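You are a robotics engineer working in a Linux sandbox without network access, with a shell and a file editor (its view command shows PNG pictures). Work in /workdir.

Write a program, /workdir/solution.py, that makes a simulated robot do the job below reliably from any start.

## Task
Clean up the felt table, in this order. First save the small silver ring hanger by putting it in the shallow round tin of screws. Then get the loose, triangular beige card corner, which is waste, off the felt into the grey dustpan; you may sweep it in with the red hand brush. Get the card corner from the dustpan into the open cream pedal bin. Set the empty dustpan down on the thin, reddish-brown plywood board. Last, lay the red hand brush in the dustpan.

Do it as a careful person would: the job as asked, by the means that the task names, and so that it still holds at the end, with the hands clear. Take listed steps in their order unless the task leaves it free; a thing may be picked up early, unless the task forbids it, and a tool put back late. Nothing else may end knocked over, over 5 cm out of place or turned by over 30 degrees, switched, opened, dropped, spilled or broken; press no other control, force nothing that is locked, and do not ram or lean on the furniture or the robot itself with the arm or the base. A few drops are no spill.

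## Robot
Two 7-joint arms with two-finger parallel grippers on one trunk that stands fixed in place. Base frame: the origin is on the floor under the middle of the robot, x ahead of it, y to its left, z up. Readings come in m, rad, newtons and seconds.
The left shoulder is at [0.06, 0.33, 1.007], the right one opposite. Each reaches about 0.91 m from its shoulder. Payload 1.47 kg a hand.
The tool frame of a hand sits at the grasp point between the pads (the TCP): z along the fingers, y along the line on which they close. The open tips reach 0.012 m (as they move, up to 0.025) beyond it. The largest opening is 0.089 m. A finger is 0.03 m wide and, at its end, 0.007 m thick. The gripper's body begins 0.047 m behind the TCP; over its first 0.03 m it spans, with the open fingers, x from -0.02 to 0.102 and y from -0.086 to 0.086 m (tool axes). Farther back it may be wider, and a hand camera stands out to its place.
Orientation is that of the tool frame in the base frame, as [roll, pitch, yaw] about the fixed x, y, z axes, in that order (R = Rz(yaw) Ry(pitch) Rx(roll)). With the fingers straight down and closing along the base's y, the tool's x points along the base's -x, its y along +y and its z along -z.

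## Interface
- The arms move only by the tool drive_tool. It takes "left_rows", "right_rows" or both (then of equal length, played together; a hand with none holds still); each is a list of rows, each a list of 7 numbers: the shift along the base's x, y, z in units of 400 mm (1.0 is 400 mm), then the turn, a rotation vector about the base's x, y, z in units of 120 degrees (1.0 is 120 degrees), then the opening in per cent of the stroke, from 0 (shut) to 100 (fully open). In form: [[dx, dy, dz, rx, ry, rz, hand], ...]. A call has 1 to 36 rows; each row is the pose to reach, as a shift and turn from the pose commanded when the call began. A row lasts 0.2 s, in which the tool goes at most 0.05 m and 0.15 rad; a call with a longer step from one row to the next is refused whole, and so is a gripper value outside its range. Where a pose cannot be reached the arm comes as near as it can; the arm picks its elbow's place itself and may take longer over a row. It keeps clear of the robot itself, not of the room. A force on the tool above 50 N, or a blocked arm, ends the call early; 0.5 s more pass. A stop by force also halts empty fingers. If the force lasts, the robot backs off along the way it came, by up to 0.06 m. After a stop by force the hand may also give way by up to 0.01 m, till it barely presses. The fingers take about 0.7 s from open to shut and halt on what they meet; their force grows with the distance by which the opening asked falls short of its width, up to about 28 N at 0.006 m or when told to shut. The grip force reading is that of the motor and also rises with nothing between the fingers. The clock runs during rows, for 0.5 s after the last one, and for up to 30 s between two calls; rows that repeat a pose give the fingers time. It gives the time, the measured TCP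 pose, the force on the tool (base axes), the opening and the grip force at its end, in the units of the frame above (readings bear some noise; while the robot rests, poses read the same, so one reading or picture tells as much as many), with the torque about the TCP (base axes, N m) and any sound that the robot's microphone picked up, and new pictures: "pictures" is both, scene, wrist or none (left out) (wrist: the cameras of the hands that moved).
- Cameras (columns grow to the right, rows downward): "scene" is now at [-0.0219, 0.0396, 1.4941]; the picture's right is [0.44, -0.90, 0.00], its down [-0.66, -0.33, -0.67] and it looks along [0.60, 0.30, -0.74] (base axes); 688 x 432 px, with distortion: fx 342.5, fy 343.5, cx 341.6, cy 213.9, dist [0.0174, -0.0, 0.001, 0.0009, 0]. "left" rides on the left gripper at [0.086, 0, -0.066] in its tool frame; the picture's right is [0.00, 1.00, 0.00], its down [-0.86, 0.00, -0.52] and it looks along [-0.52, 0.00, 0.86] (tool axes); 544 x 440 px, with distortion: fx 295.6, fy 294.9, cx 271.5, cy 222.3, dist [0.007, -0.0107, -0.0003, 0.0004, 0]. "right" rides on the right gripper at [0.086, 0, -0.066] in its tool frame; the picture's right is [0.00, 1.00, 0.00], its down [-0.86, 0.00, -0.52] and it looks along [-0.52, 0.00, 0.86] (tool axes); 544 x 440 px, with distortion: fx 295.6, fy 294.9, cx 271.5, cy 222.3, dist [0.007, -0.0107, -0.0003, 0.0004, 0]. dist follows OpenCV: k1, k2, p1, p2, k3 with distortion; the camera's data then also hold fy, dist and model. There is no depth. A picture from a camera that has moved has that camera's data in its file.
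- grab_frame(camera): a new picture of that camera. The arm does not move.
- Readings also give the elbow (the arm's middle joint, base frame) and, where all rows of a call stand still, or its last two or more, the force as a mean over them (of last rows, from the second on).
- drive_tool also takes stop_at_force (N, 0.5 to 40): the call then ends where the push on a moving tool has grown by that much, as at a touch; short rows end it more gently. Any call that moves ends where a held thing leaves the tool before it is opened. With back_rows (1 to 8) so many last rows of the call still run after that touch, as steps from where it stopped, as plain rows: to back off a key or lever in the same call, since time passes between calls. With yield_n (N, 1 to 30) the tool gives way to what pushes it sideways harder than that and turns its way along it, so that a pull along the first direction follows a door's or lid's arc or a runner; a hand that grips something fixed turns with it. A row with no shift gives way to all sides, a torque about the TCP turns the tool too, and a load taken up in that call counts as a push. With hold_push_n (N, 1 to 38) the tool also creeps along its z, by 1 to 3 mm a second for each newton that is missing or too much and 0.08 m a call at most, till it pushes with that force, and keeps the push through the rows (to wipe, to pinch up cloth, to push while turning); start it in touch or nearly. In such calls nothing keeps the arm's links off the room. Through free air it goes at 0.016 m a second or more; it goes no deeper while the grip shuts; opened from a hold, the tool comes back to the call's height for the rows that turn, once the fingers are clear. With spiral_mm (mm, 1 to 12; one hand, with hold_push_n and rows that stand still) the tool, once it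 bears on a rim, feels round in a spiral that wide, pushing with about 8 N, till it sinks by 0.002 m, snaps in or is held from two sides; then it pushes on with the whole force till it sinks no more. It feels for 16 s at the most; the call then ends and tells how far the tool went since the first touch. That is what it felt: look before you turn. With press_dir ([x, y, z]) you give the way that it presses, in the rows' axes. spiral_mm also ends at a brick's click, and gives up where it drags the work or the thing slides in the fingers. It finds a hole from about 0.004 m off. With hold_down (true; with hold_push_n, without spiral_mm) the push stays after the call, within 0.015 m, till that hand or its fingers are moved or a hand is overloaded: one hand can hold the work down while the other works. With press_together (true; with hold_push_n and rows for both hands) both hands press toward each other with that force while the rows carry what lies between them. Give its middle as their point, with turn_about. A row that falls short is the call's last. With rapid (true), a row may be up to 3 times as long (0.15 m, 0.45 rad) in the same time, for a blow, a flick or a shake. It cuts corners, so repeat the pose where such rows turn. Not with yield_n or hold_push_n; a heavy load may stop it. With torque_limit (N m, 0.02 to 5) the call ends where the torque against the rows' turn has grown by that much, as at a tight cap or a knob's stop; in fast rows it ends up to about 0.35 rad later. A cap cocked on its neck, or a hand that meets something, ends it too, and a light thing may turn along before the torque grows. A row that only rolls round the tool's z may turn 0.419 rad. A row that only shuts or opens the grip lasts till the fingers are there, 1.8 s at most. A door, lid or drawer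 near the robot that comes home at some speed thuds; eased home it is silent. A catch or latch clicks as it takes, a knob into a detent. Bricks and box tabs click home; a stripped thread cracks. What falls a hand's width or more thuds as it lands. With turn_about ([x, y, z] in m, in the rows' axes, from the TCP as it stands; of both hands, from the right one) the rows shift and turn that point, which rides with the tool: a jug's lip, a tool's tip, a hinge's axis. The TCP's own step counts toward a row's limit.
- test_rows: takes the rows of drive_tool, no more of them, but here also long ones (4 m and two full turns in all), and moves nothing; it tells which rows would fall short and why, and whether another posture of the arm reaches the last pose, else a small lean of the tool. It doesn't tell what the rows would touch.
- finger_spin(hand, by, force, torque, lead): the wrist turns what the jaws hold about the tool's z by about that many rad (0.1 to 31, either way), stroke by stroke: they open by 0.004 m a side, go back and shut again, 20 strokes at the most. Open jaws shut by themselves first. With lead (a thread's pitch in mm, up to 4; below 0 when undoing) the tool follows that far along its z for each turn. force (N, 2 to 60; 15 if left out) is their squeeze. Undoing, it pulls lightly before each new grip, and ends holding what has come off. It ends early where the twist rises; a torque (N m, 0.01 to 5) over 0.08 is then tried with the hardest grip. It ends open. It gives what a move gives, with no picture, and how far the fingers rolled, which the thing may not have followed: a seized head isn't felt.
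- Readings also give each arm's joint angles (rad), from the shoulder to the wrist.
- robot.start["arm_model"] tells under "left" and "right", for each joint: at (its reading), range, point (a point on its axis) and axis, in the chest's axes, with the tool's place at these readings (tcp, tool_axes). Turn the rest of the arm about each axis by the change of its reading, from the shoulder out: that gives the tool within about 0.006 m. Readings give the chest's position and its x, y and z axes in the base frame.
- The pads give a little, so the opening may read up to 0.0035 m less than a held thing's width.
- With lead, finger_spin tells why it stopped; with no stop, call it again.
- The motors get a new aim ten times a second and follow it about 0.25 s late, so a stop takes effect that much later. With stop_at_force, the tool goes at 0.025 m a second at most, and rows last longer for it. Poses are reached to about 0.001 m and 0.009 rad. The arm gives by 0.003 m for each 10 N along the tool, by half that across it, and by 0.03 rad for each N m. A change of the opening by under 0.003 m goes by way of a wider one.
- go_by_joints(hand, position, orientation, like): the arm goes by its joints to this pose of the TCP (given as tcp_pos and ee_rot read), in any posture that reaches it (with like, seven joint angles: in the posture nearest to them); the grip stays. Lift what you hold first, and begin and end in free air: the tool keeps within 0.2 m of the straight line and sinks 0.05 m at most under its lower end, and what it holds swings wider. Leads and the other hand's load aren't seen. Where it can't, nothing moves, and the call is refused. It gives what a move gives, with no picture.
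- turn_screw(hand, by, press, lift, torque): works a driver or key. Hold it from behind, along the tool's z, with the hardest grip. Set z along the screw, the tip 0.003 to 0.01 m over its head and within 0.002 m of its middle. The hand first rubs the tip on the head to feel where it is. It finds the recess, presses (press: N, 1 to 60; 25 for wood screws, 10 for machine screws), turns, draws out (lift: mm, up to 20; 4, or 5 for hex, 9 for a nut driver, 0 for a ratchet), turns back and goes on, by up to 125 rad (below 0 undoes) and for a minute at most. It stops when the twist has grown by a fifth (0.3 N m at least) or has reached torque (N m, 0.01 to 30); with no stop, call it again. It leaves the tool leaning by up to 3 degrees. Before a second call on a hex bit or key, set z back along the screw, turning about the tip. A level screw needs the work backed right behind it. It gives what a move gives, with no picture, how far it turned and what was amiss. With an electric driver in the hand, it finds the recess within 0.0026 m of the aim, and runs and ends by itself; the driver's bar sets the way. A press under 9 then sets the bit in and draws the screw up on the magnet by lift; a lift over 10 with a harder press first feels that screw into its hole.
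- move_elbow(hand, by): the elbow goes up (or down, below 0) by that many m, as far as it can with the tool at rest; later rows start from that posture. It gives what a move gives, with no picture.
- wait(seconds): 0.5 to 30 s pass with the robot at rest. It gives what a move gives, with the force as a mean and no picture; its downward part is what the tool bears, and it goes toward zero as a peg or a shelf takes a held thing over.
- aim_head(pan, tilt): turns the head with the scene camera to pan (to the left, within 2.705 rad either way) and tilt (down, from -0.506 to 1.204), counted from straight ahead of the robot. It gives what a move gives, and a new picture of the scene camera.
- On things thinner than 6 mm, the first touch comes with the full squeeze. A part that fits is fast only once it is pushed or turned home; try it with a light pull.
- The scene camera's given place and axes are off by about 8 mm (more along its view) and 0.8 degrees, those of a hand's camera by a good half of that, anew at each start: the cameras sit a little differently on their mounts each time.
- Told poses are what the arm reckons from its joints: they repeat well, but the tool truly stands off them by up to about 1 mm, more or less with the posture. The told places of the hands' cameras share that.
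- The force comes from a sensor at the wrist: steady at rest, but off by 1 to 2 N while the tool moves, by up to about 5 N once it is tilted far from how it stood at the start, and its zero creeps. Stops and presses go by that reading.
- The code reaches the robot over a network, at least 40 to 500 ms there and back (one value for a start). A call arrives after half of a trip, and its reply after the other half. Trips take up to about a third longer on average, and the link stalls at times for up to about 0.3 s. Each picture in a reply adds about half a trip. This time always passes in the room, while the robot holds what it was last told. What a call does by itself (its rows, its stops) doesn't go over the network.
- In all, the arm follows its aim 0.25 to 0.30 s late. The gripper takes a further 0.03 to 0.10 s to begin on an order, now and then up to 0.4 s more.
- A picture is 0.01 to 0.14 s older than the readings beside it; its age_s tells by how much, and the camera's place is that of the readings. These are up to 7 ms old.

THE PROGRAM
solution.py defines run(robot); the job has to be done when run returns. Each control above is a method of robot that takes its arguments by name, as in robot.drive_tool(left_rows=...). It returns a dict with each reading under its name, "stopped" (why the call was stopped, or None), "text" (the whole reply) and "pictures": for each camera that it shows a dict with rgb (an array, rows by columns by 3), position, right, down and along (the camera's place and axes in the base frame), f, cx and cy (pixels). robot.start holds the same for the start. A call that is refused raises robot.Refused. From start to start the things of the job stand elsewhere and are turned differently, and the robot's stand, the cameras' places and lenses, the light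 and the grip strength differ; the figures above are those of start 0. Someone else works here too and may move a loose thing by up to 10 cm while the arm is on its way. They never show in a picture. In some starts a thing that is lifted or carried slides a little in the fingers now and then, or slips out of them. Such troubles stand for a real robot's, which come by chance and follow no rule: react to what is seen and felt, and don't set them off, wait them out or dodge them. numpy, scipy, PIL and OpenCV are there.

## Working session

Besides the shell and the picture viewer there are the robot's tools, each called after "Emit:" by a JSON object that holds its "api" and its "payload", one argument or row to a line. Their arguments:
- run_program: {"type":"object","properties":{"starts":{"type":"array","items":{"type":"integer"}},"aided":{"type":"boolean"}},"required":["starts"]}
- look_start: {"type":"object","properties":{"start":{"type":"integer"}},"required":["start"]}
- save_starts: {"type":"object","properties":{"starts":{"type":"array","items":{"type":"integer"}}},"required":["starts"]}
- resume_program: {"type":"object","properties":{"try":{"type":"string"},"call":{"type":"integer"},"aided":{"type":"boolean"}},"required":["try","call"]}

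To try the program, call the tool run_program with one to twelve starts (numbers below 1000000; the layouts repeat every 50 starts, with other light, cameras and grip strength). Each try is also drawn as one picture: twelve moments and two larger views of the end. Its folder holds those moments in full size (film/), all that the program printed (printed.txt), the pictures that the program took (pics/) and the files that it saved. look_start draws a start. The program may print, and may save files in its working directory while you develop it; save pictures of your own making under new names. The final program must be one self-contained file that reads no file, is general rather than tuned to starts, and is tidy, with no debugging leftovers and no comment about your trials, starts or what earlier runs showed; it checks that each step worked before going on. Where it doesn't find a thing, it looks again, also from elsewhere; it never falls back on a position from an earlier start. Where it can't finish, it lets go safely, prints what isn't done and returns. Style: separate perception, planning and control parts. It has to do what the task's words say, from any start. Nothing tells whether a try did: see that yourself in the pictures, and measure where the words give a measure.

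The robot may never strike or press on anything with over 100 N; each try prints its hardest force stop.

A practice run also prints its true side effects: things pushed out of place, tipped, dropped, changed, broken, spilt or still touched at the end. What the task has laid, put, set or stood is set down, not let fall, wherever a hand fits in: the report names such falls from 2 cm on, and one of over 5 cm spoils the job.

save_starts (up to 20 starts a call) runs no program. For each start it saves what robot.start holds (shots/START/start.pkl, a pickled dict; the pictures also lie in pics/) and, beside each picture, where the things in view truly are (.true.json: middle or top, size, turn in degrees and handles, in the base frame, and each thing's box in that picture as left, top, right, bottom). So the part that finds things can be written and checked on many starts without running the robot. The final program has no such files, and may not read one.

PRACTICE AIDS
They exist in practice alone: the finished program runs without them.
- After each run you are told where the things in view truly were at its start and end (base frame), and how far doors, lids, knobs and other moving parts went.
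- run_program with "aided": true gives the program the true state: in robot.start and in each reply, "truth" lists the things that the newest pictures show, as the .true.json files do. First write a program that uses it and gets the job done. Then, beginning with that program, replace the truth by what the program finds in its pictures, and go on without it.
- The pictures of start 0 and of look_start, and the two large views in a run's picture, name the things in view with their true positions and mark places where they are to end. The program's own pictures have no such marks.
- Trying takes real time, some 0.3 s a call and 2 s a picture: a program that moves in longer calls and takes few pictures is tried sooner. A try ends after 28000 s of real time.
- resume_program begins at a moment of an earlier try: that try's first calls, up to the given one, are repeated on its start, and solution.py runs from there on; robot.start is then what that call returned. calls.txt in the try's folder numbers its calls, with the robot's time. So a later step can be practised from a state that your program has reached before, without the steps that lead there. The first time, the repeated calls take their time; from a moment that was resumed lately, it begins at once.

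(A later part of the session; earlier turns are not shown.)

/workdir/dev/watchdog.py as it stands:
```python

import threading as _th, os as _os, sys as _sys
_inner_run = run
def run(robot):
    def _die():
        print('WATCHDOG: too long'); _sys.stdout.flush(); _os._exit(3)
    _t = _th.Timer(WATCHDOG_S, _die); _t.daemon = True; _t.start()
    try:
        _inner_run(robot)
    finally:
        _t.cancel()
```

```bash
cd /workdir; ls; ls dev dev/src; wc -l dev/src/*.py dev/*.py; cat dev/mk.sh
```

```text
__pycache__
dev
pics
runs
shots
solution.py
start0
view
dev:
aided_lib.py
aided_run.py
carve.py
col0.py
colors.py
common.py
ed.py
err1.pkl
exp10.py
exp2.py
exp3.py
exp4.py
exp5.py
exp6.py
exp7.py
exp8.py
exp9.py
gen3.py
kin0.py
logger.py
logs.py
mk.sh
mont.py
ovl.py
poses3.py
src
summ.py
summ2.py
tanom.py
tanom2.py
tcal.py
tfar.py
tfing.py
tgeo.py
tgeo2.py
topview.py
tplan.py
vox.pkl
watchdog.py
x0.py
zero.py

dev/src:
00_head.py
10_arm.py
20_things.py
30_view.py
50_plan.py
55_goals.py
60_control.py
   135 dev/src/00_head.py
   142 dev/src/10_arm.py
   137 dev/src/20_things.py
   189 dev/src/30_view.py
   350 dev/src/50_plan.py
    84 dev/src/55_goals.py
   239 dev/src/60_control.py
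    21 dev/aided_lib.py
    21 dev/aided_run.py
    39 dev/carve.py
    35 dev/col0.py
    16 dev/colors.py
    62 dev/common.py
     7 dev/ed.py
    14 dev/exp10.py
    35 dev/exp2.py
    27 dev/exp3.py
    19 dev/exp4.py
    25 dev/exp5.py
    15 dev/exp6.py
    19 dev/exp7.py
    23 dev/exp8.py
    25 dev/exp9.py
    14 dev/gen3.py
    47 dev/kin0.py
    41 dev/logger.py
    17 dev/logs.py
    14 dev/mont.py
    13 dev/ovl.py
     1 dev/poses3.py
    10 dev/summ.py
     8 dev/summ2.py
    16 dev/tanom.py
    30 dev/tanom2.py
    21 dev/tcal.py
    25 dev/tfar.py
    16 dev/tfing.py
    25 dev/tgeo.py
    21 dev/tgeo2.py
    15 dev/topview.py
    17 dev/tplan.py
    11 dev/watchdog.py
    33 dev/x0.py
    13 dev/zero.py
  2087 total
#!/bin/bash
# usage: mk.sh seconds file...
s=$1; shift
( cat "$@"; echo; echo "WATCHDOG_S = $s"; cat /workdir/dev/watchdog.py ) > /workdir/solution.py
python3 -m py_compile /workdir/solution.py
```

```bash
cd /workdir/dev; cat src/00_head.py src/10_arm.py src/20_things.py src/30_view.py
```

```text
"""Clean up the felt table.

The hanger goes into the screw tin, the card corner into the dustpan and from there into the
pedal bin, the dustpan onto the plywood board, and the brush into the dustpan.

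Parts: geometry, models of the robot and the things, perception, planning, control, the job.
All lengths are in metres and all angles in radians, in the robot's base frame.
"""
from collections import namedtuple
from functools import cached_property, lru_cache
from itertools import islice, product

import cv2
import numpy as np
from scipy.optimize import least_squares
from scipy.spatial.transform import Rotation

TABLE = 0.80
UP = np.array([0.0, 0.0, 1.0])
HANDS = ("left", "right")


class Trouble(Exception):
    """A step that cannot be done as planned."""


# ======================================================================================
# Geometry
# ======================================================================================

def turn(angle, i, j):
    """Rotation matrices that turn axis i toward axis j."""
    angle = np.asarray(angle, float)
    out = np.zeros(angle.shape + (3, 3))
    out[..., i, i] = out[..., j, j] = np.cos(angle)
    out[..., j, i] = np.sin(angle)
    out[..., i, j] = -out[..., j, i]
    out[..., 3 - i - j, 3 - i - j] = 1.0
    return out


def rot_x(angle):
    return turn(angle, 1, 2)


def rot_y(angle):
    return turn(angle, 2, 0)


def rot_z(angle):
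    return turn(angle, 0, 1)


def wrap(angle):
    return (angle + np.pi) % (2 * np.pi) - np.pi


def norm(v):
    return np.linalg.norm(v, axis=-1)


def unit(v):
    v = np.asarray(v, float)
    return v / norm(v)[..., None]


def heading(angle):
    return np.array([np.cos(angle), np.sin(angle), 0.0])


def bearing(v):
    return np.arctan2(v[1], v[0])


class Pose(namedtuple("Pose", "p R")):
    """A place and an orientation; a @ b chains two of them."""

    @staticmethod
    def flat(x, y, yaw, z=TABLE):
        return Pose(np.array([x, y, z], float), rot_z(yaw))

    def __matmul__(self, other):
        return Pose(self.p + self.R @ other.p, self.R @ other.R)

    def inverse(self):
        return Pose(-self.p @ self.R, self.R.T)

    def place(self, points):
        return np.asarray(points, float) @ self.R.T + self.p

    def local(self, points):
        return (np.asarray(points, float) - self.p) @ self.R

    def shifted(self, by):
        return Pose(self.p + by, self.R)

    def raised(self, by):
        return self.shifted(by * UP)

    def turn_to(self, other):
        return Rotation.from_matrix(other.R @ self.R.T).as_rotvec()

    def toward(self, other, share):
        spin = Rotation.from_rotvec(self.turn_to(other) * share).as_matrix()
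        return Pose(self.p + (other.p - self.p) * share, spin @ self.R)

    @property
    def yaw(self):
        return bearing(self.R[:, 0])


def line_of_poses(start, end, step, turn_step):
    """Evenly spaced poses after start, up to and including end."""
    count = int(max(norm(end.p - start.p) / step, norm(start.turn_to(end)) / turn_step)) + 1
    return [start.toward(end, k / count) for k in range(1, count + 1)]


def box(x0, x1, y0, y1, z0, z1):
    return np.array([(x, y, z) for x in (x0, x1) for y in (y0, y1) for z in (z0, z1)])


def turns(count):
    return np.linspace(0, 2 * np.pi, count, endpoint=False)


def ring(radius, z, count=28):
    a = turns(count)
    return np.stack([radius * np.cos(a), radius * np.sin(a), np.full(count, z)], 1)


def box_distance(points, low, high):
    """Signed distance of points from an axis-aligned box."""
    d = np.maximum(low - points, points - high)
    return norm(np.maximum(d, 0)) + np.minimum(d.max(-1), 0)


# ======================================================================================
# Model of the robot
# ======================================================================================

SHOULDER = {"left": np.array([0.06, 0.33, 1.007]), "right": np.array([0.06, -0.33, 1.007])}
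JOINT_SIGN = {"left": np.array([-1.0, 1, -1, 1, -1, 1, -1]), "right": np.ones(7)}
JOINT_LOW = np.array([-3.054, -2.024, -3.054, -0.052, -3.054, -1.658, -3.054])
JOINT_HIGH = np.array([3.054, 2.059, 3.054, 3.159, 3.054, 3.106, 3.054])
UPPER_ARM = np.array([0.0525, 0.0, 0.293])
FOREARM = np.array([-0.0775, 0.0, 0.3425])
WRIST_TO_TCP = np.array([-0.076, 0.0, 0.2468])
TOOL_FLIP = np.diag([-1.0, -1.0, 1.0])
FINGERS_DOWN = np.diag([-1.0, 1.0, -1.0])
FULL_OPENING = 0.089
HAND_CAMERA = Pose(np.array([0.086, 0.0, -0.066]),
                   np.array([[0.0, -0.856, -0.517], [1.0, 0.0, 0.0], [0.0, -0.517, 0.856]]))
HEAD = np.array([-0.10, 0.0, 1.55])

# Balls (x, y, z, radius) that enclose each link of the left arm; the right arm is its mirror.
LINK_BALLS = [np.array(balls) for balls in (
    [(0, 0, -.2, .066), (0, 0, -.13, .064), (0, 0, -.06, .066), (0, 0, 0, .064)],
    [(0, -.083, 0, .058), (0, -.088, .055, .052), (0, -.083, .11, .056), (0, -.04, .11, .053),
     (0, 0, .11, .054), (0, 0, .16, .052)],
    [(-.0525, 0, -.09, .051), (-.048, 0, -.045, .053), (-.025, -.01, -.01, .06),
     (0, -.02, 0, .053), (0, .025, 0, .05)],
    [(0, .073, 0, .051), (-.038, .076, .048, .047), (-.0775, .068, .095, .051),
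     (-.0775, .03, .1, .05), (-.0775, 0, .1, .048), (-.0775, 0, .145, .048)],
    [(0, 0, -.16, .047), (0, .012, -.12, .044), (0, .045, -.085, .04), (0, .056, -.045, .039),
     (0, .053, 0, .047)],
    [(0, .01, 0, .046), (0, -.02, 0, .045), (-.04, -.005, .005, .049), (-.08, 0, 0, .048),
     (-.076, 0, .045, .045), (-.076, 0, .085, .043)],
)]
PALM_BALLS = np.array([
    (0, 0, -.155, .043), (0, .012, -.122, .044), (0, -.012, -.122, .044), (0, .022, -.092, .037),
    (0, -.022, -.092, .037), (0, .028, -.068, .029), (0, -.028, -.068, .029), (0, 0, -.068, .029),
    (-.038, 0, -.1, .028), (.094, 0, -.076, .026), (.07, 0, -.098, .015), (.05, 0, -.112, .015)])


def tip_reach(opening):
    """How far the fingertips stand beyond the TCP."""
    return np.interp(opening, [0, .022, .044, .067, .089], [.025, .0255, .0238, .0195, .0123])


def hand_balls(opening):
    """Balls that enclose the gripper and its camera, in the tool frame."""
    tip, half = tip_reach(opening), opening / 2
    finger = [(x, half + .004, tip - back, .007)
              for x in (-.009, 0, .009) for back in (.007, .019, .031)]
    finger += [(0, half + .011, tip - .042, .016), (0, .044 + .3 * opening, tip - .076, .017),
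               (0, .028 + .4 * opening, tip - .06, .016)]
    finger = np.array(finger)
    return np.vstack([PALM_BALLS, finger, finger * [1, -1, 1, 1]])


def link_frames(hand, joints):
    """Origins and axes of the six links and of the tool, for any batch of joint angles."""
    q = np.asarray(joints) * JOINT_SIGN[hand]
    axes = [rot_z(q[..., 0])]
    for k in range(1, 7):
        axes.append(axes[-1] @ (rot_y if k % 2 else rot_z)(q[..., k]))
    axes[6] = axes[6] @ TOOL_FLIP
    shoulder = np.broadcast_to(SHOULDER[hand], q.shape[:-1] + (3,))
    elbow = shoulder + axes[2] @ UPPER_ARM
    wrist = elbow + axes[3] @ FOREARM
    tcp = wrist + axes[5] @ WRIST_TO_TCP
    return list(zip((shoulder, shoulder, elbow, elbow, wrist, wrist, tcp), axes))


def tool_pose(hand, joints):
    return Pose(*link_frames(hand, joints)[6])


def arm_balls(hand, joints, tool_balls):
    """Centres and radii of the balls round an arm, and the link that each belongs to."""
    mirror = [1, 1 if hand == "left" else -1, 1, 1]
    groups = [balls * mirror for balls in LINK_BALLS] + [tool_balls]
    centres = [origin[..., None, :] + balls[:, :3] @ np.swapaxes(axes, -1, -2)
               for (origin, axes), balls in zip(link_frames(hand, joints), groups)]
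    link = np.repeat(np.arange(7), [len(balls) for balls in groups])
    return np.concatenate(centres, -2), np.vstack(groups)[:, 3], link


def joint_room(joints):
    """The least distance of any joint from its stops."""
    return np.minimum(joints - JOINT_LOW, JOINT_HIGH - joints).min(-1)


def postures(hand, pose, count=72):
    """Joint angles that reach a tool pose, in closed form for a spread of last-joint angles."""
    q7 = np.linspace(-2.85, 2.85, count)
    axes6 = pose.R @ TOOL_FLIP @ rot_z(-q7)
    reach = pose.p - axes6 @ WRIST_TO_TCP - SHOULDER[hand]
    upper, fore = norm(UPPER_ARM), norm(FOREARM)
    cosine = (norm(reach) ** 2 - upper ** 2 - fore ** 2) / (2 * upper * fore)
    straight = np.arctan2(UPPER_ARM[0], UPPER_ARM[2]) - np.arctan2(FOREARM[0], FOREARM[2])
    q4 = straight + np.arccos(np.clip(cosine, -1, 1))
    in4 = rot_y(-q4) @ UPPER_ARM + FOREARM
    in6 = np.einsum("nji,nj->ni", axes6, reach)
    ratio = in4[:, 2] / np.hypot(in6[:, 0], in6[:, 2])
    ok = (abs(cosine) < 1) & (abs(ratio) < 1)
    q7, q4, axes6, in4, in6, ratio = (a[ok] for a in (q7, q4, axes6, in4, in6, ratio))
    found = []
    for wrist_side in (1, -1):
        q6 = wrap(wrist_side * np.arccos(ratio) - np.arctan2(in6[:, 0], in6[:, 2]))
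        in5 = np.einsum("nij,nj->ni", rot_y(q6), in6)
        q5 = wrap(np.arctan2(in4[:, 1], in4[:, 0]) - np.arctan2(in5[:, 1], in5[:, 0]))
        axes3 = axes6 @ rot_y(-q6) @ rot_z(-q5) @ rot_y(-q4)
        for side in (1, -1):
            q1 = np.arctan2(side * axes3[:, 1, 2], side * axes3[:, 0, 2])
            q2 = side * np.arccos(np.clip(axes3[:, 2, 2], -1, 1))
            q3 = np.arctan2(side * axes3[:, 2, 1], -side * axes3[:, 2, 0])
            found.append(np.stack([q1, q2, q3, q4, q5, q6, q7], 1))
    found = np.concatenate(found) * JOINT_SIGN[hand]
    return found[joint_room(found) > 0.2]


def follow(hand, joints, poses):
    """The joint angles along a line of poses when the joints move as little as they can.

    Takes a batch of start postures. Returns the angles at each pose and the worst miss.
    """
    q = np.array(joints, float)
    track, miss = [], np.zeros(len(q))
    for pose in poses:
        for sweep in range(4):
            frames = link_frames(hand, q)
            tcp, axes = frames[6]
            spin = 0.5 * np.cross(axes, pose.R, axis=-2).sum(-1)
            error = np.concatenate([pose.p - tcp, 0.3 * spin], -1)
            if sweep == 3 or norm(error).max() < 3e-4:
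                break
            axis = np.stack([R[..., 1 if k % 2 else 2] for k, (_, R) in enumerate(frames)], 1)
            axis = axis * JOINT_SIGN[hand][:, None]
            lever = tcp[:, None] - np.stack([origin for origin, _ in frames], 1)
            jac = np.concatenate([np.cross(axis, lever), 0.3 * axis], -1)
            gram = np.swapaxes(jac, 1, 2) @ jac + 3e-5 * np.eye(6)
            q = q + np.clip((jac @ np.linalg.solve(gram, error[..., None]))[..., 0], -0.4, 0.4)
        track.append(q)
        miss = np.maximum(miss, norm(error))
    return np.stack(track, 1), miss


# ======================================================================================
# Models of the things
# ======================================================================================

Part = namedtuple("Part", "points colour")
Grip = namedtuple("Grip", "point width cost rolls", defaults=[(0,)])
Thing = namedtuple("Thing", "shape pose")


class Shape:
    """A thing as it rests on a level surface: its convex parts and the places to take it by.

    At a grip the jaws shut along the thing's y, or rolled about its x by one of the grip's rolls.
    The fingers may lean along its x by any of the leans. Rolls and leans are given in degrees.
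    The fingertips stay above the floor, a height in the thing's frame.
    """

    def __init__(self, name, parts, grips=(), leans=(0,), floor=0.001):
        self.name, self.parts, self.grips, self.leans, self.floor = name, parts, grips, leans, floor
        self.lows = np.array([part.points.min(0) for part in parts])
        self.highs = np.array([part.points.max(0) for part in parts])
        self.corners = np.vstack([part.points for part in parts])
        self.middle = (self.lows.min(0) + self.highs.max(0)) / 2
        self.radius = norm(self.corners - self.middle).max()

    def distance(self, points):
        return box_distance(points[..., None, :], self.lows, self.highs).min(-1)

    @cached_property
    def skin(self):
        """Points spread over the thing, the outermost ones first."""
        cloud = np.vstack([np.linspace(part.points[:, None], part.points[None], 7).reshape(-1, 3)
                           for part in self.parts])
        gap = norm(cloud - self.middle)
        chosen = []
        while gap.max() > min(0.03, 0.6 * self.radius) or not chosen:
            chosen.append(cloud[gap.argmax()])
            to_new = norm(cloud - chosen[-1])
            gap = np.minimum(gap, to_new) if len(chosen) > 1 else to_new
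        return np.array(chosen)

    def tipped(self, by, grips):
        """The same thing resting on another side."""
        floor = (self.corners @ by.T)[:, 2].min()
        moved = Pose(-floor * UP, by)
        parts = [Part(moved.place(part.points), part.colour) for part in self.parts]
        grips = [grip._replace(point=moved.place(grip.point)) for grip in grips]
        return Shape(self.name, parts, grips, self.leans)


def bar(start, end, width):
    """A bar along x; each of its ends is (x, lowest z, highest z)."""
    return np.array([(x, y, z) for x, *heights in (start, end)
                     for y in (-width / 2, width / 2) for z in heights])


def drum(bottom, top):
    """A round body; its bottom and its top are each (radius, z)."""
    return np.vstack([ring(*bottom), ring(*top)])


HANGER = Shape("hanger", [
    Part(bar((-.0165, 0, .002), (.004, 0, .003), .012), "steel"),
    Part(bar((.004, .001, .005), (.0155, .010, .014), .015), "steel"),
], [Grip((.004, 0, .002), .016, 0), Grip((.010, 0, .002), .016, .2)], leans=(0, 12, 25))

TIN_RADIUS = 0.041
TIN = Shape("tin", [Part(drum((TIN_RADIUS, 0), (TIN_RADIUS, .014)), "steel")])

CARD = Shape("card", [
    Part(np.array([(x, y, z) for x, y in ((-.038, 0), (.038, 0), (0, .038)) for z in (0, .027)]), "card"),
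], [Grip((0, .019, .012), .038, 0)], leans=(0, 15, -15, 30))
CARD_ON_BASE = CARD.tipped(rot_x(np.pi / 2), [Grip((0, .012, .0135), .027, 0)])
CARD_ON_LEG = CARD.tipped(rot_x(np.pi / 2) @ rot_z(-0.75 * np.pi), [Grip((0, .016, .0135), .027, 0)])

PAN_FLOOR = 0.003
PAN_BODY = np.array([(-.046, -.1225), (.1715, .1225)])
PAN = Shape("dustpan", [
    Part(box(-.044, .128, -.1225, .1225, 0, PAN_FLOOR), "grey"),
    Part(box(.128, .1715, -.1225, .1225, 0, .002), "dark"),
    Part(box(-.046, -.034, -.1225, .1225, 0, .05), "grey"),
    *(Part(bar(start, end, .004) + (0, side * .1205, 0), "grey") for side in (-1, 1) for start, end in (
        ((-.044, 0, .05), (.005, 0, .05)), ((.005, 0, .05), (.06, 0, .034)),
        ((.06, 0, .034), (.16, 0, .006)))),
    Part(bar((-.044, .033, .051), (-.1715, .047, .064), .024), "grey"),
], [Grip((.03, side * .1205, .026), .004, 0) for side in (-1, 1)],
    leans=(0, 15, -15, 30, -30, 45, -45), floor=PAN_FLOOR + 0.003)

HANDLE_GRIPS = [Grip((x, 0, z), .023, cost, (0, 15, -15, 30, -30, 45, -45, 60, -60)) for x, z, cost in (
    (-.04, .061, .3), (-.08, .063, .9), (-.118, .066, 1.8))]


def head_grips(z, width, rolls=(0,)):
    return [Grip((x, 0, z), width, cost, rolls) for x, cost in ((.035, 0), (.075, .2), (.105, .6), (.125, 1.0))]


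BRUSH = Shape("brush", [
    Part(box(-.02, .138, -.017, .017, .046, .063), "red"),
    Part(bar((.005, .049, .069), (-.142, .057, .077), .023), "red"),
    Part(box(-.012, .14, -.018, .018, 0, .046), "bristle"),
], head_grips(.056, .035, (0, 12, -12, 22, -22, 30, -30)) + HANDLE_GRIPS, leans=(0, 15, -15, 30, -30, 45, 58, 70))
FALLEN_BRUSHES = [
    *(BRUSH.tipped(rot_x(side * np.pi / 2), head_grips(.0315, .06) + HANDLE_GRIPS) for side in (1, -1)),
    BRUSH.tipped(rot_x(np.pi) @ rot_y(-0.05), head_grips(.035, .03) + HANDLE_GRIPS)]

BOARD_HALF = np.array([.195, .145])
BOARD_TOP = 0.004
BOARD = Shape("board", [Part(box(-.195, .195, -.145, .145, 0, BOARD_TOP), "wood")])

BIN_RADIUS, BIN_HEIGHT, LID_MIDDLE = 0.125, 0.345, np.array([0, .148, .474])


class BinShape(Shape):
    """The open bin: its y axis points to the upright lid."""

    def distance(self, points):
        """The distance from its wall, lid and fittings, with room for a misjudged lid."""
        share = np.clip(points[..., 2] / BIN_HEIGHT, 0, 1)
        wall = np.hypot(norm(points[..., :2]) - (.107 + .012 * share), points[..., 2] - share * BIN_HEIGHT)
        from_lid = points - LID_MIDDLE
        lid = np.hypot(np.maximum(norm(from_lid[..., ::2]) - BIN_RADIUS, 0), from_lid[..., 1])
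        fittings = box_distance(points[..., None, :], self.lows[3:], self.highs[3:]).min(-1)
        return np.minimum.reduce([wall - .011, lid - .022, fittings - .005])


BIN = BinShape("bin", [
    Part(drum((.112, .02), (.122, .33)), "cream"),
    Part(drum((BIN_RADIUS, .33), (BIN_RADIUS, BIN_HEIGHT)), "dark"),
    Part(drum((BIN_RADIUS, -.008), (BIN_RADIUS, .008)) @ rot_x(np.radians(86)).T + LID_MIDDLE, "cream"),
    Part(box(-.04, .04, .12, .16, .31, .365), "dark"),
    Part(box(-.035, .035, .14, .175, .59, .625), "dark"),
    Part(box(-.04, .04, -.18, -.11, .01, .046), "dark"),
])

STANCES = {"hanger": [HANGER], "tin": [TIN], "card": [CARD, CARD_ON_BASE, CARD_ON_LEG], "dustpan": [PAN],
           "brush": [BRUSH, *FALLEN_BRUSHES], "board": [BOARD], "bin": [BIN]}

# ======================================================================================
# Perception: cameras
# ======================================================================================

class Grid:
    """A raster laid over a level plane; rows run along x and columns along y."""

    def __init__(self, low, high, cell):
        self.low, self.cell = np.array(low[:2], float), cell
        self.shape = tuple(np.ceil((np.array(high[:2]) - self.low) / cell).astype(int))

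    def points(self, z):
        x, y = (self.low[k] + self.cell * np.arange(self.shape[k]) for k in (0, 1))
        return np.stack(np.broadcast_arrays(x[:, None], y[None, :], z), -1)

    def point(self, row, col, z):
        return np.stack(np.broadcast_arrays(self.low[0] + self.cell * np.asarray(row),
                                            self.low[1] + self.cell * np.asarray(col), z), -1)

    def index(self, points):
        """Rows and columns of points, held within the raster."""
        at = np.round((np.asarray(points)[..., :2] - self.low) / self.cell).astype(int)
        return np.clip(at[..., 0], 0, self.shape[0] - 1), np.clip(at[..., 1], 0, self.shape[1] - 1)


def blur(image, sigma):
    return cv2.GaussianBlur(np.asarray(image, np.float32), (0, 0), sigma)


def grow(mask, by):
    """Dilate a mask by so many pixels, or erode it if that is below zero."""
    disc = cv2.getStructuringElement(cv2.MORPH_ELLIPSE, (2 * abs(by) + 1,) * 2)
    return (cv2.dilate if by > 0 else cv2.erode)(mask.astype(np.uint8), disc) > 0


class View:
    """One picture, with the camera's place and the parts of it that the robot hides."""

    def __init__(self, camera, picture, mounts, robot_balls):
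        self.camera, self.mounts, self.rgb = camera, mounts, picture["rgb"]
        axes = np.stack([picture[k] for k in ("right", "down", "along")], 1)
        self.told = Pose(np.array(picture["position"]), Rotation.from_matrix(axes).as_matrix())
        self.focal = np.array([picture["f"], picture.get("fy", picture["f"])])
        self.centre = np.array([picture["cx"], picture["cy"]])
        self.dist = np.array(picture.get("dist", np.zeros(5)), float)
        self.size = self.rgb.shape[:2]
        self.free = ~self.cover(self.told, *robot_balls)

    @property
    def pose(self):
        return self.told @ self.mounts.offset[self.camera]

    def pixels(self, local):
        """Pixels of points given in the camera's frame; those out of sight lie far outside."""
        depth = np.maximum(local[..., 2], 0.01)
        x, y = np.clip(local[..., 0] / depth, -2.2, 2.2), np.clip(local[..., 1] / depth, -2.2, 2.2)
        r2 = np.minimum(x * x + y * y, 2.0)
        k1, k2, p1, p2 = self.dist[:4]
        scale = 1 + r2 * (k1 + k2 * r2)
        bent = np.stack([x * scale + 2 * p1 * x * y + p2 * (r2 + 2 * x * x),
                         y * scale + 2 * p2 * x * y + p1 * (r2 + 2 * y * y)], -1)
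        return bent * self.focal + self.centre

    def project(self, points):
        return self.pixels(self.pose.local(points))

    def rays(self, pixels):
        """Directions of pixels in the camera's frame."""
        normal = (np.asarray(pixels, float).reshape(-1, 1, 2) - self.centre) / self.focal
        flat = cv2.undistortPoints(normal, np.eye(3), self.dist).reshape(-1, 2)
        return np.column_stack([flat, np.ones(len(flat))])

    def on_plane(self, pixels, z):
        return meet_plane(self.pose, self.rays(pixels), z)

    def cover(self, camera, centres, radii):
        """The mask of the pixels that balls cover."""
        mask = np.zeros(self.size, np.uint8)
        for centre, radius in zip(camera.local(centres), radii):
            if centre[2] > 0.3 * radius and norm(centre) > 1.2 * radius:
                side = unit(np.cross(centre, [0.01, 1.0, 0.0]))
                axes = np.stack([side, np.cross(unit(centre), side), unit(centre)])
                wide = radius / np.sqrt(1 - (radius / norm(centre)) ** 2)
                outline = self.pixels(centre + ring(wide, 0, 12) @ axes)
                cv2.fillConvexPoly(mask, cv2.convexHull(np.round(outline).astype(np.int32)), 1)
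        return mask > 0

    def sample(self, image, points):
        """The values of an image at a raster of points, and zero where these are out of sight."""
        uv = self.project(points).astype(np.float32)
        return cv2.remap(np.asarray(image, np.float32), uv[..., 0], uv[..., 1], cv2.INTER_LINEAR)

    @cached_property
    def colour(self):
        """Logarithms of brightness, red over green and green over blue, all taken from the felt's."""
        r, g, b = np.moveaxis(np.log(blur(self.rgb, 0.6) + 5), 2, 0)
        colour = np.stack([(r + 2 * g + b) / 4, r - g, g - b])
        rows, cols = (a.ravel() for a in np.mgrid[0:self.size[0]:6, 0:self.size[1]:6])
        spots = self.on_plane(np.stack([cols, rows], 1), TABLE)
        near = self.free[rows, cols] & (spots[:, 0] > 0.15) & (norm(spots[:, :2]) < 1.2)
        values = colour[:, rows, cols].T
        grey = near & (abs(values[:, 1:] - 0.04).max(1) < 0.13) & (values[:, 0] < np.log(105))
        if grey.sum() < 40:
            return colour - np.array([np.log(50), 0.05, 0.04], np.float32)[:, None, None]
        values = values[grey]
        values = values[values[:, 0] < np.percentile(values[:, 0], 25) + 0.5]
        return colour - np.median(values, 0)[:, None, None]

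    @cached_property
    def felt(self):
        """The mask of what looks like felt."""
        light, red, yellow = (cv2.medianBlur(np.ascontiguousarray(c), 5) for c in self.colour)
        return (light < 0.5) & (abs(red) < 0.1) & (yellow < 0.1) & (yellow > -0.25)


def meet_plane(camera, rays, z):
    world = rays @ camera.R.T
    return camera.p + world * ((z - camera.p[2]) / np.minimum(world[:, 2], -1e-3))[:, None]


class Mounts:
    """Finds how each camera truly sits, by making all pictures agree on the felt's speckles."""

    CAMERAS = ("scene", "left", "right")
    SPREAD = np.array([[.006, .006, .010, .010, .010, .010]] + [[.003, .003, .005, .005, .005, .005]] * 2)
    GRID = Grid((0.0, -1.2), (1.3, 1.2), 0.002)
    PATCH, SEARCH = 22, 26

    def __init__(self):
        self.errors = np.zeros((3, 6))
        self.offset = self.offsets(self.errors)
        self.maps, self.ties = [], []

    def offsets(self, errors):
        return {camera: Pose(e[:3], Rotation.from_rotvec(e[3:]).as_matrix())
                for camera, e in zip(self.CAMERAS, errors)}

    def speckles(self, view):
        """The fine pattern of the felt, seen from above, and where it is in plain sight."""
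        points = self.GRID.points(TABLE)
        light = view.sample(view.colour[0], points)
        pattern = np.clip(blur(light, 0.9) - blur(light, 3.5), -0.12, 0.12)
        near = norm(points - view.pose.p) < 1.35
        plain = (view.sample(grow(view.free & ~grow(grow(~view.felt, -3), 4), -2), points) > 0.99) & near
        return pattern * plain, plain

    def add(self, view):
        """Tie a picture to the earlier ones, and solve for the mounts again."""
        pattern, plain = self.speckles(view)
        entry = (view, view.pose, pattern, plain)
        shared = [np.count_nonzero(plain & other[3]) for other in self.maps]
        for k in np.argsort(shared)[::-1][:4]:
            self.tie(entry, self.maps[k])
        self.maps.append(entry)
        if self.ties:
            fit = least_squares(self.misfit, (self.errors / self.SPREAD).ravel(), max_nfev=15)
            self.errors = fit.x.reshape(3, 6) * self.SPREAD
            self.offset = self.offsets(self.errors)

    def tie(self, first, second):
        half, reach = self.PATCH, self.PATCH + self.SEARCH
        share = cv2.blur((first[3] & second[3]).astype(np.float32), (2 * half + 1,) * 2)
        rows, cols = np.nonzero(share[reach:-reach:half, reach:-reach:half] > 0.8)
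        pairs = []
        for k in np.unique(np.linspace(0, len(rows) - 1, min(len(rows), 70)).astype(int)):
            row, col = reach + rows[k] * half, reach + cols[k] * half
            patch = first[2][row - half:row + half + 1, col - half:col + half + 1]
            field = second[2][row - reach:row + reach + 1, col - reach:col + reach + 1]
            score = cv2.matchTemplate(field, patch, cv2.TM_CCORR_NORMED)
            r, c = np.unravel_index(score.argmax(), score.shape)
            if 0 < r < len(score) - 1 and 0 < c < len(score) - 1 and score[r, c] > 5 * score.std():
                dr, dc = (0.5 * (a - b) / (a + b - 2 * score[r, c]) for a, b in (
                    (score[r - 1, c], score[r + 1, c]), (score[r, c - 1], score[r, c + 1])))
                pairs.append((row, col, row + r + dr - self.SEARCH, col + c + dc - self.SEARCH))
        if len(pairs) >= 4:
            pairs = np.array(pairs)
            self.ties.append([(view, pose.local(self.GRID.point(*pairs[:, k:k + 2].T, TABLE)))
                              for k, (view, pose, _, _) in ((0, first), (2, second))])

    def misfit(self, scaled):
        offset = self.offsets(scaled.reshape(3, 6) * self.SPREAD)
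        parts = [scaled]
        for tie in self.ties:
            a, b = (meet_plane(view.told @ offset[view.camera], rays, TABLE) for view, rays in tie)
            gap = (a - b)[:, :2].ravel() / 0.003
            parts.append(gap / (1 + gap ** 2) ** 0.3 * min(1.0, np.sqrt(15 / len(a))))
        return np.concatenate(parts)
```

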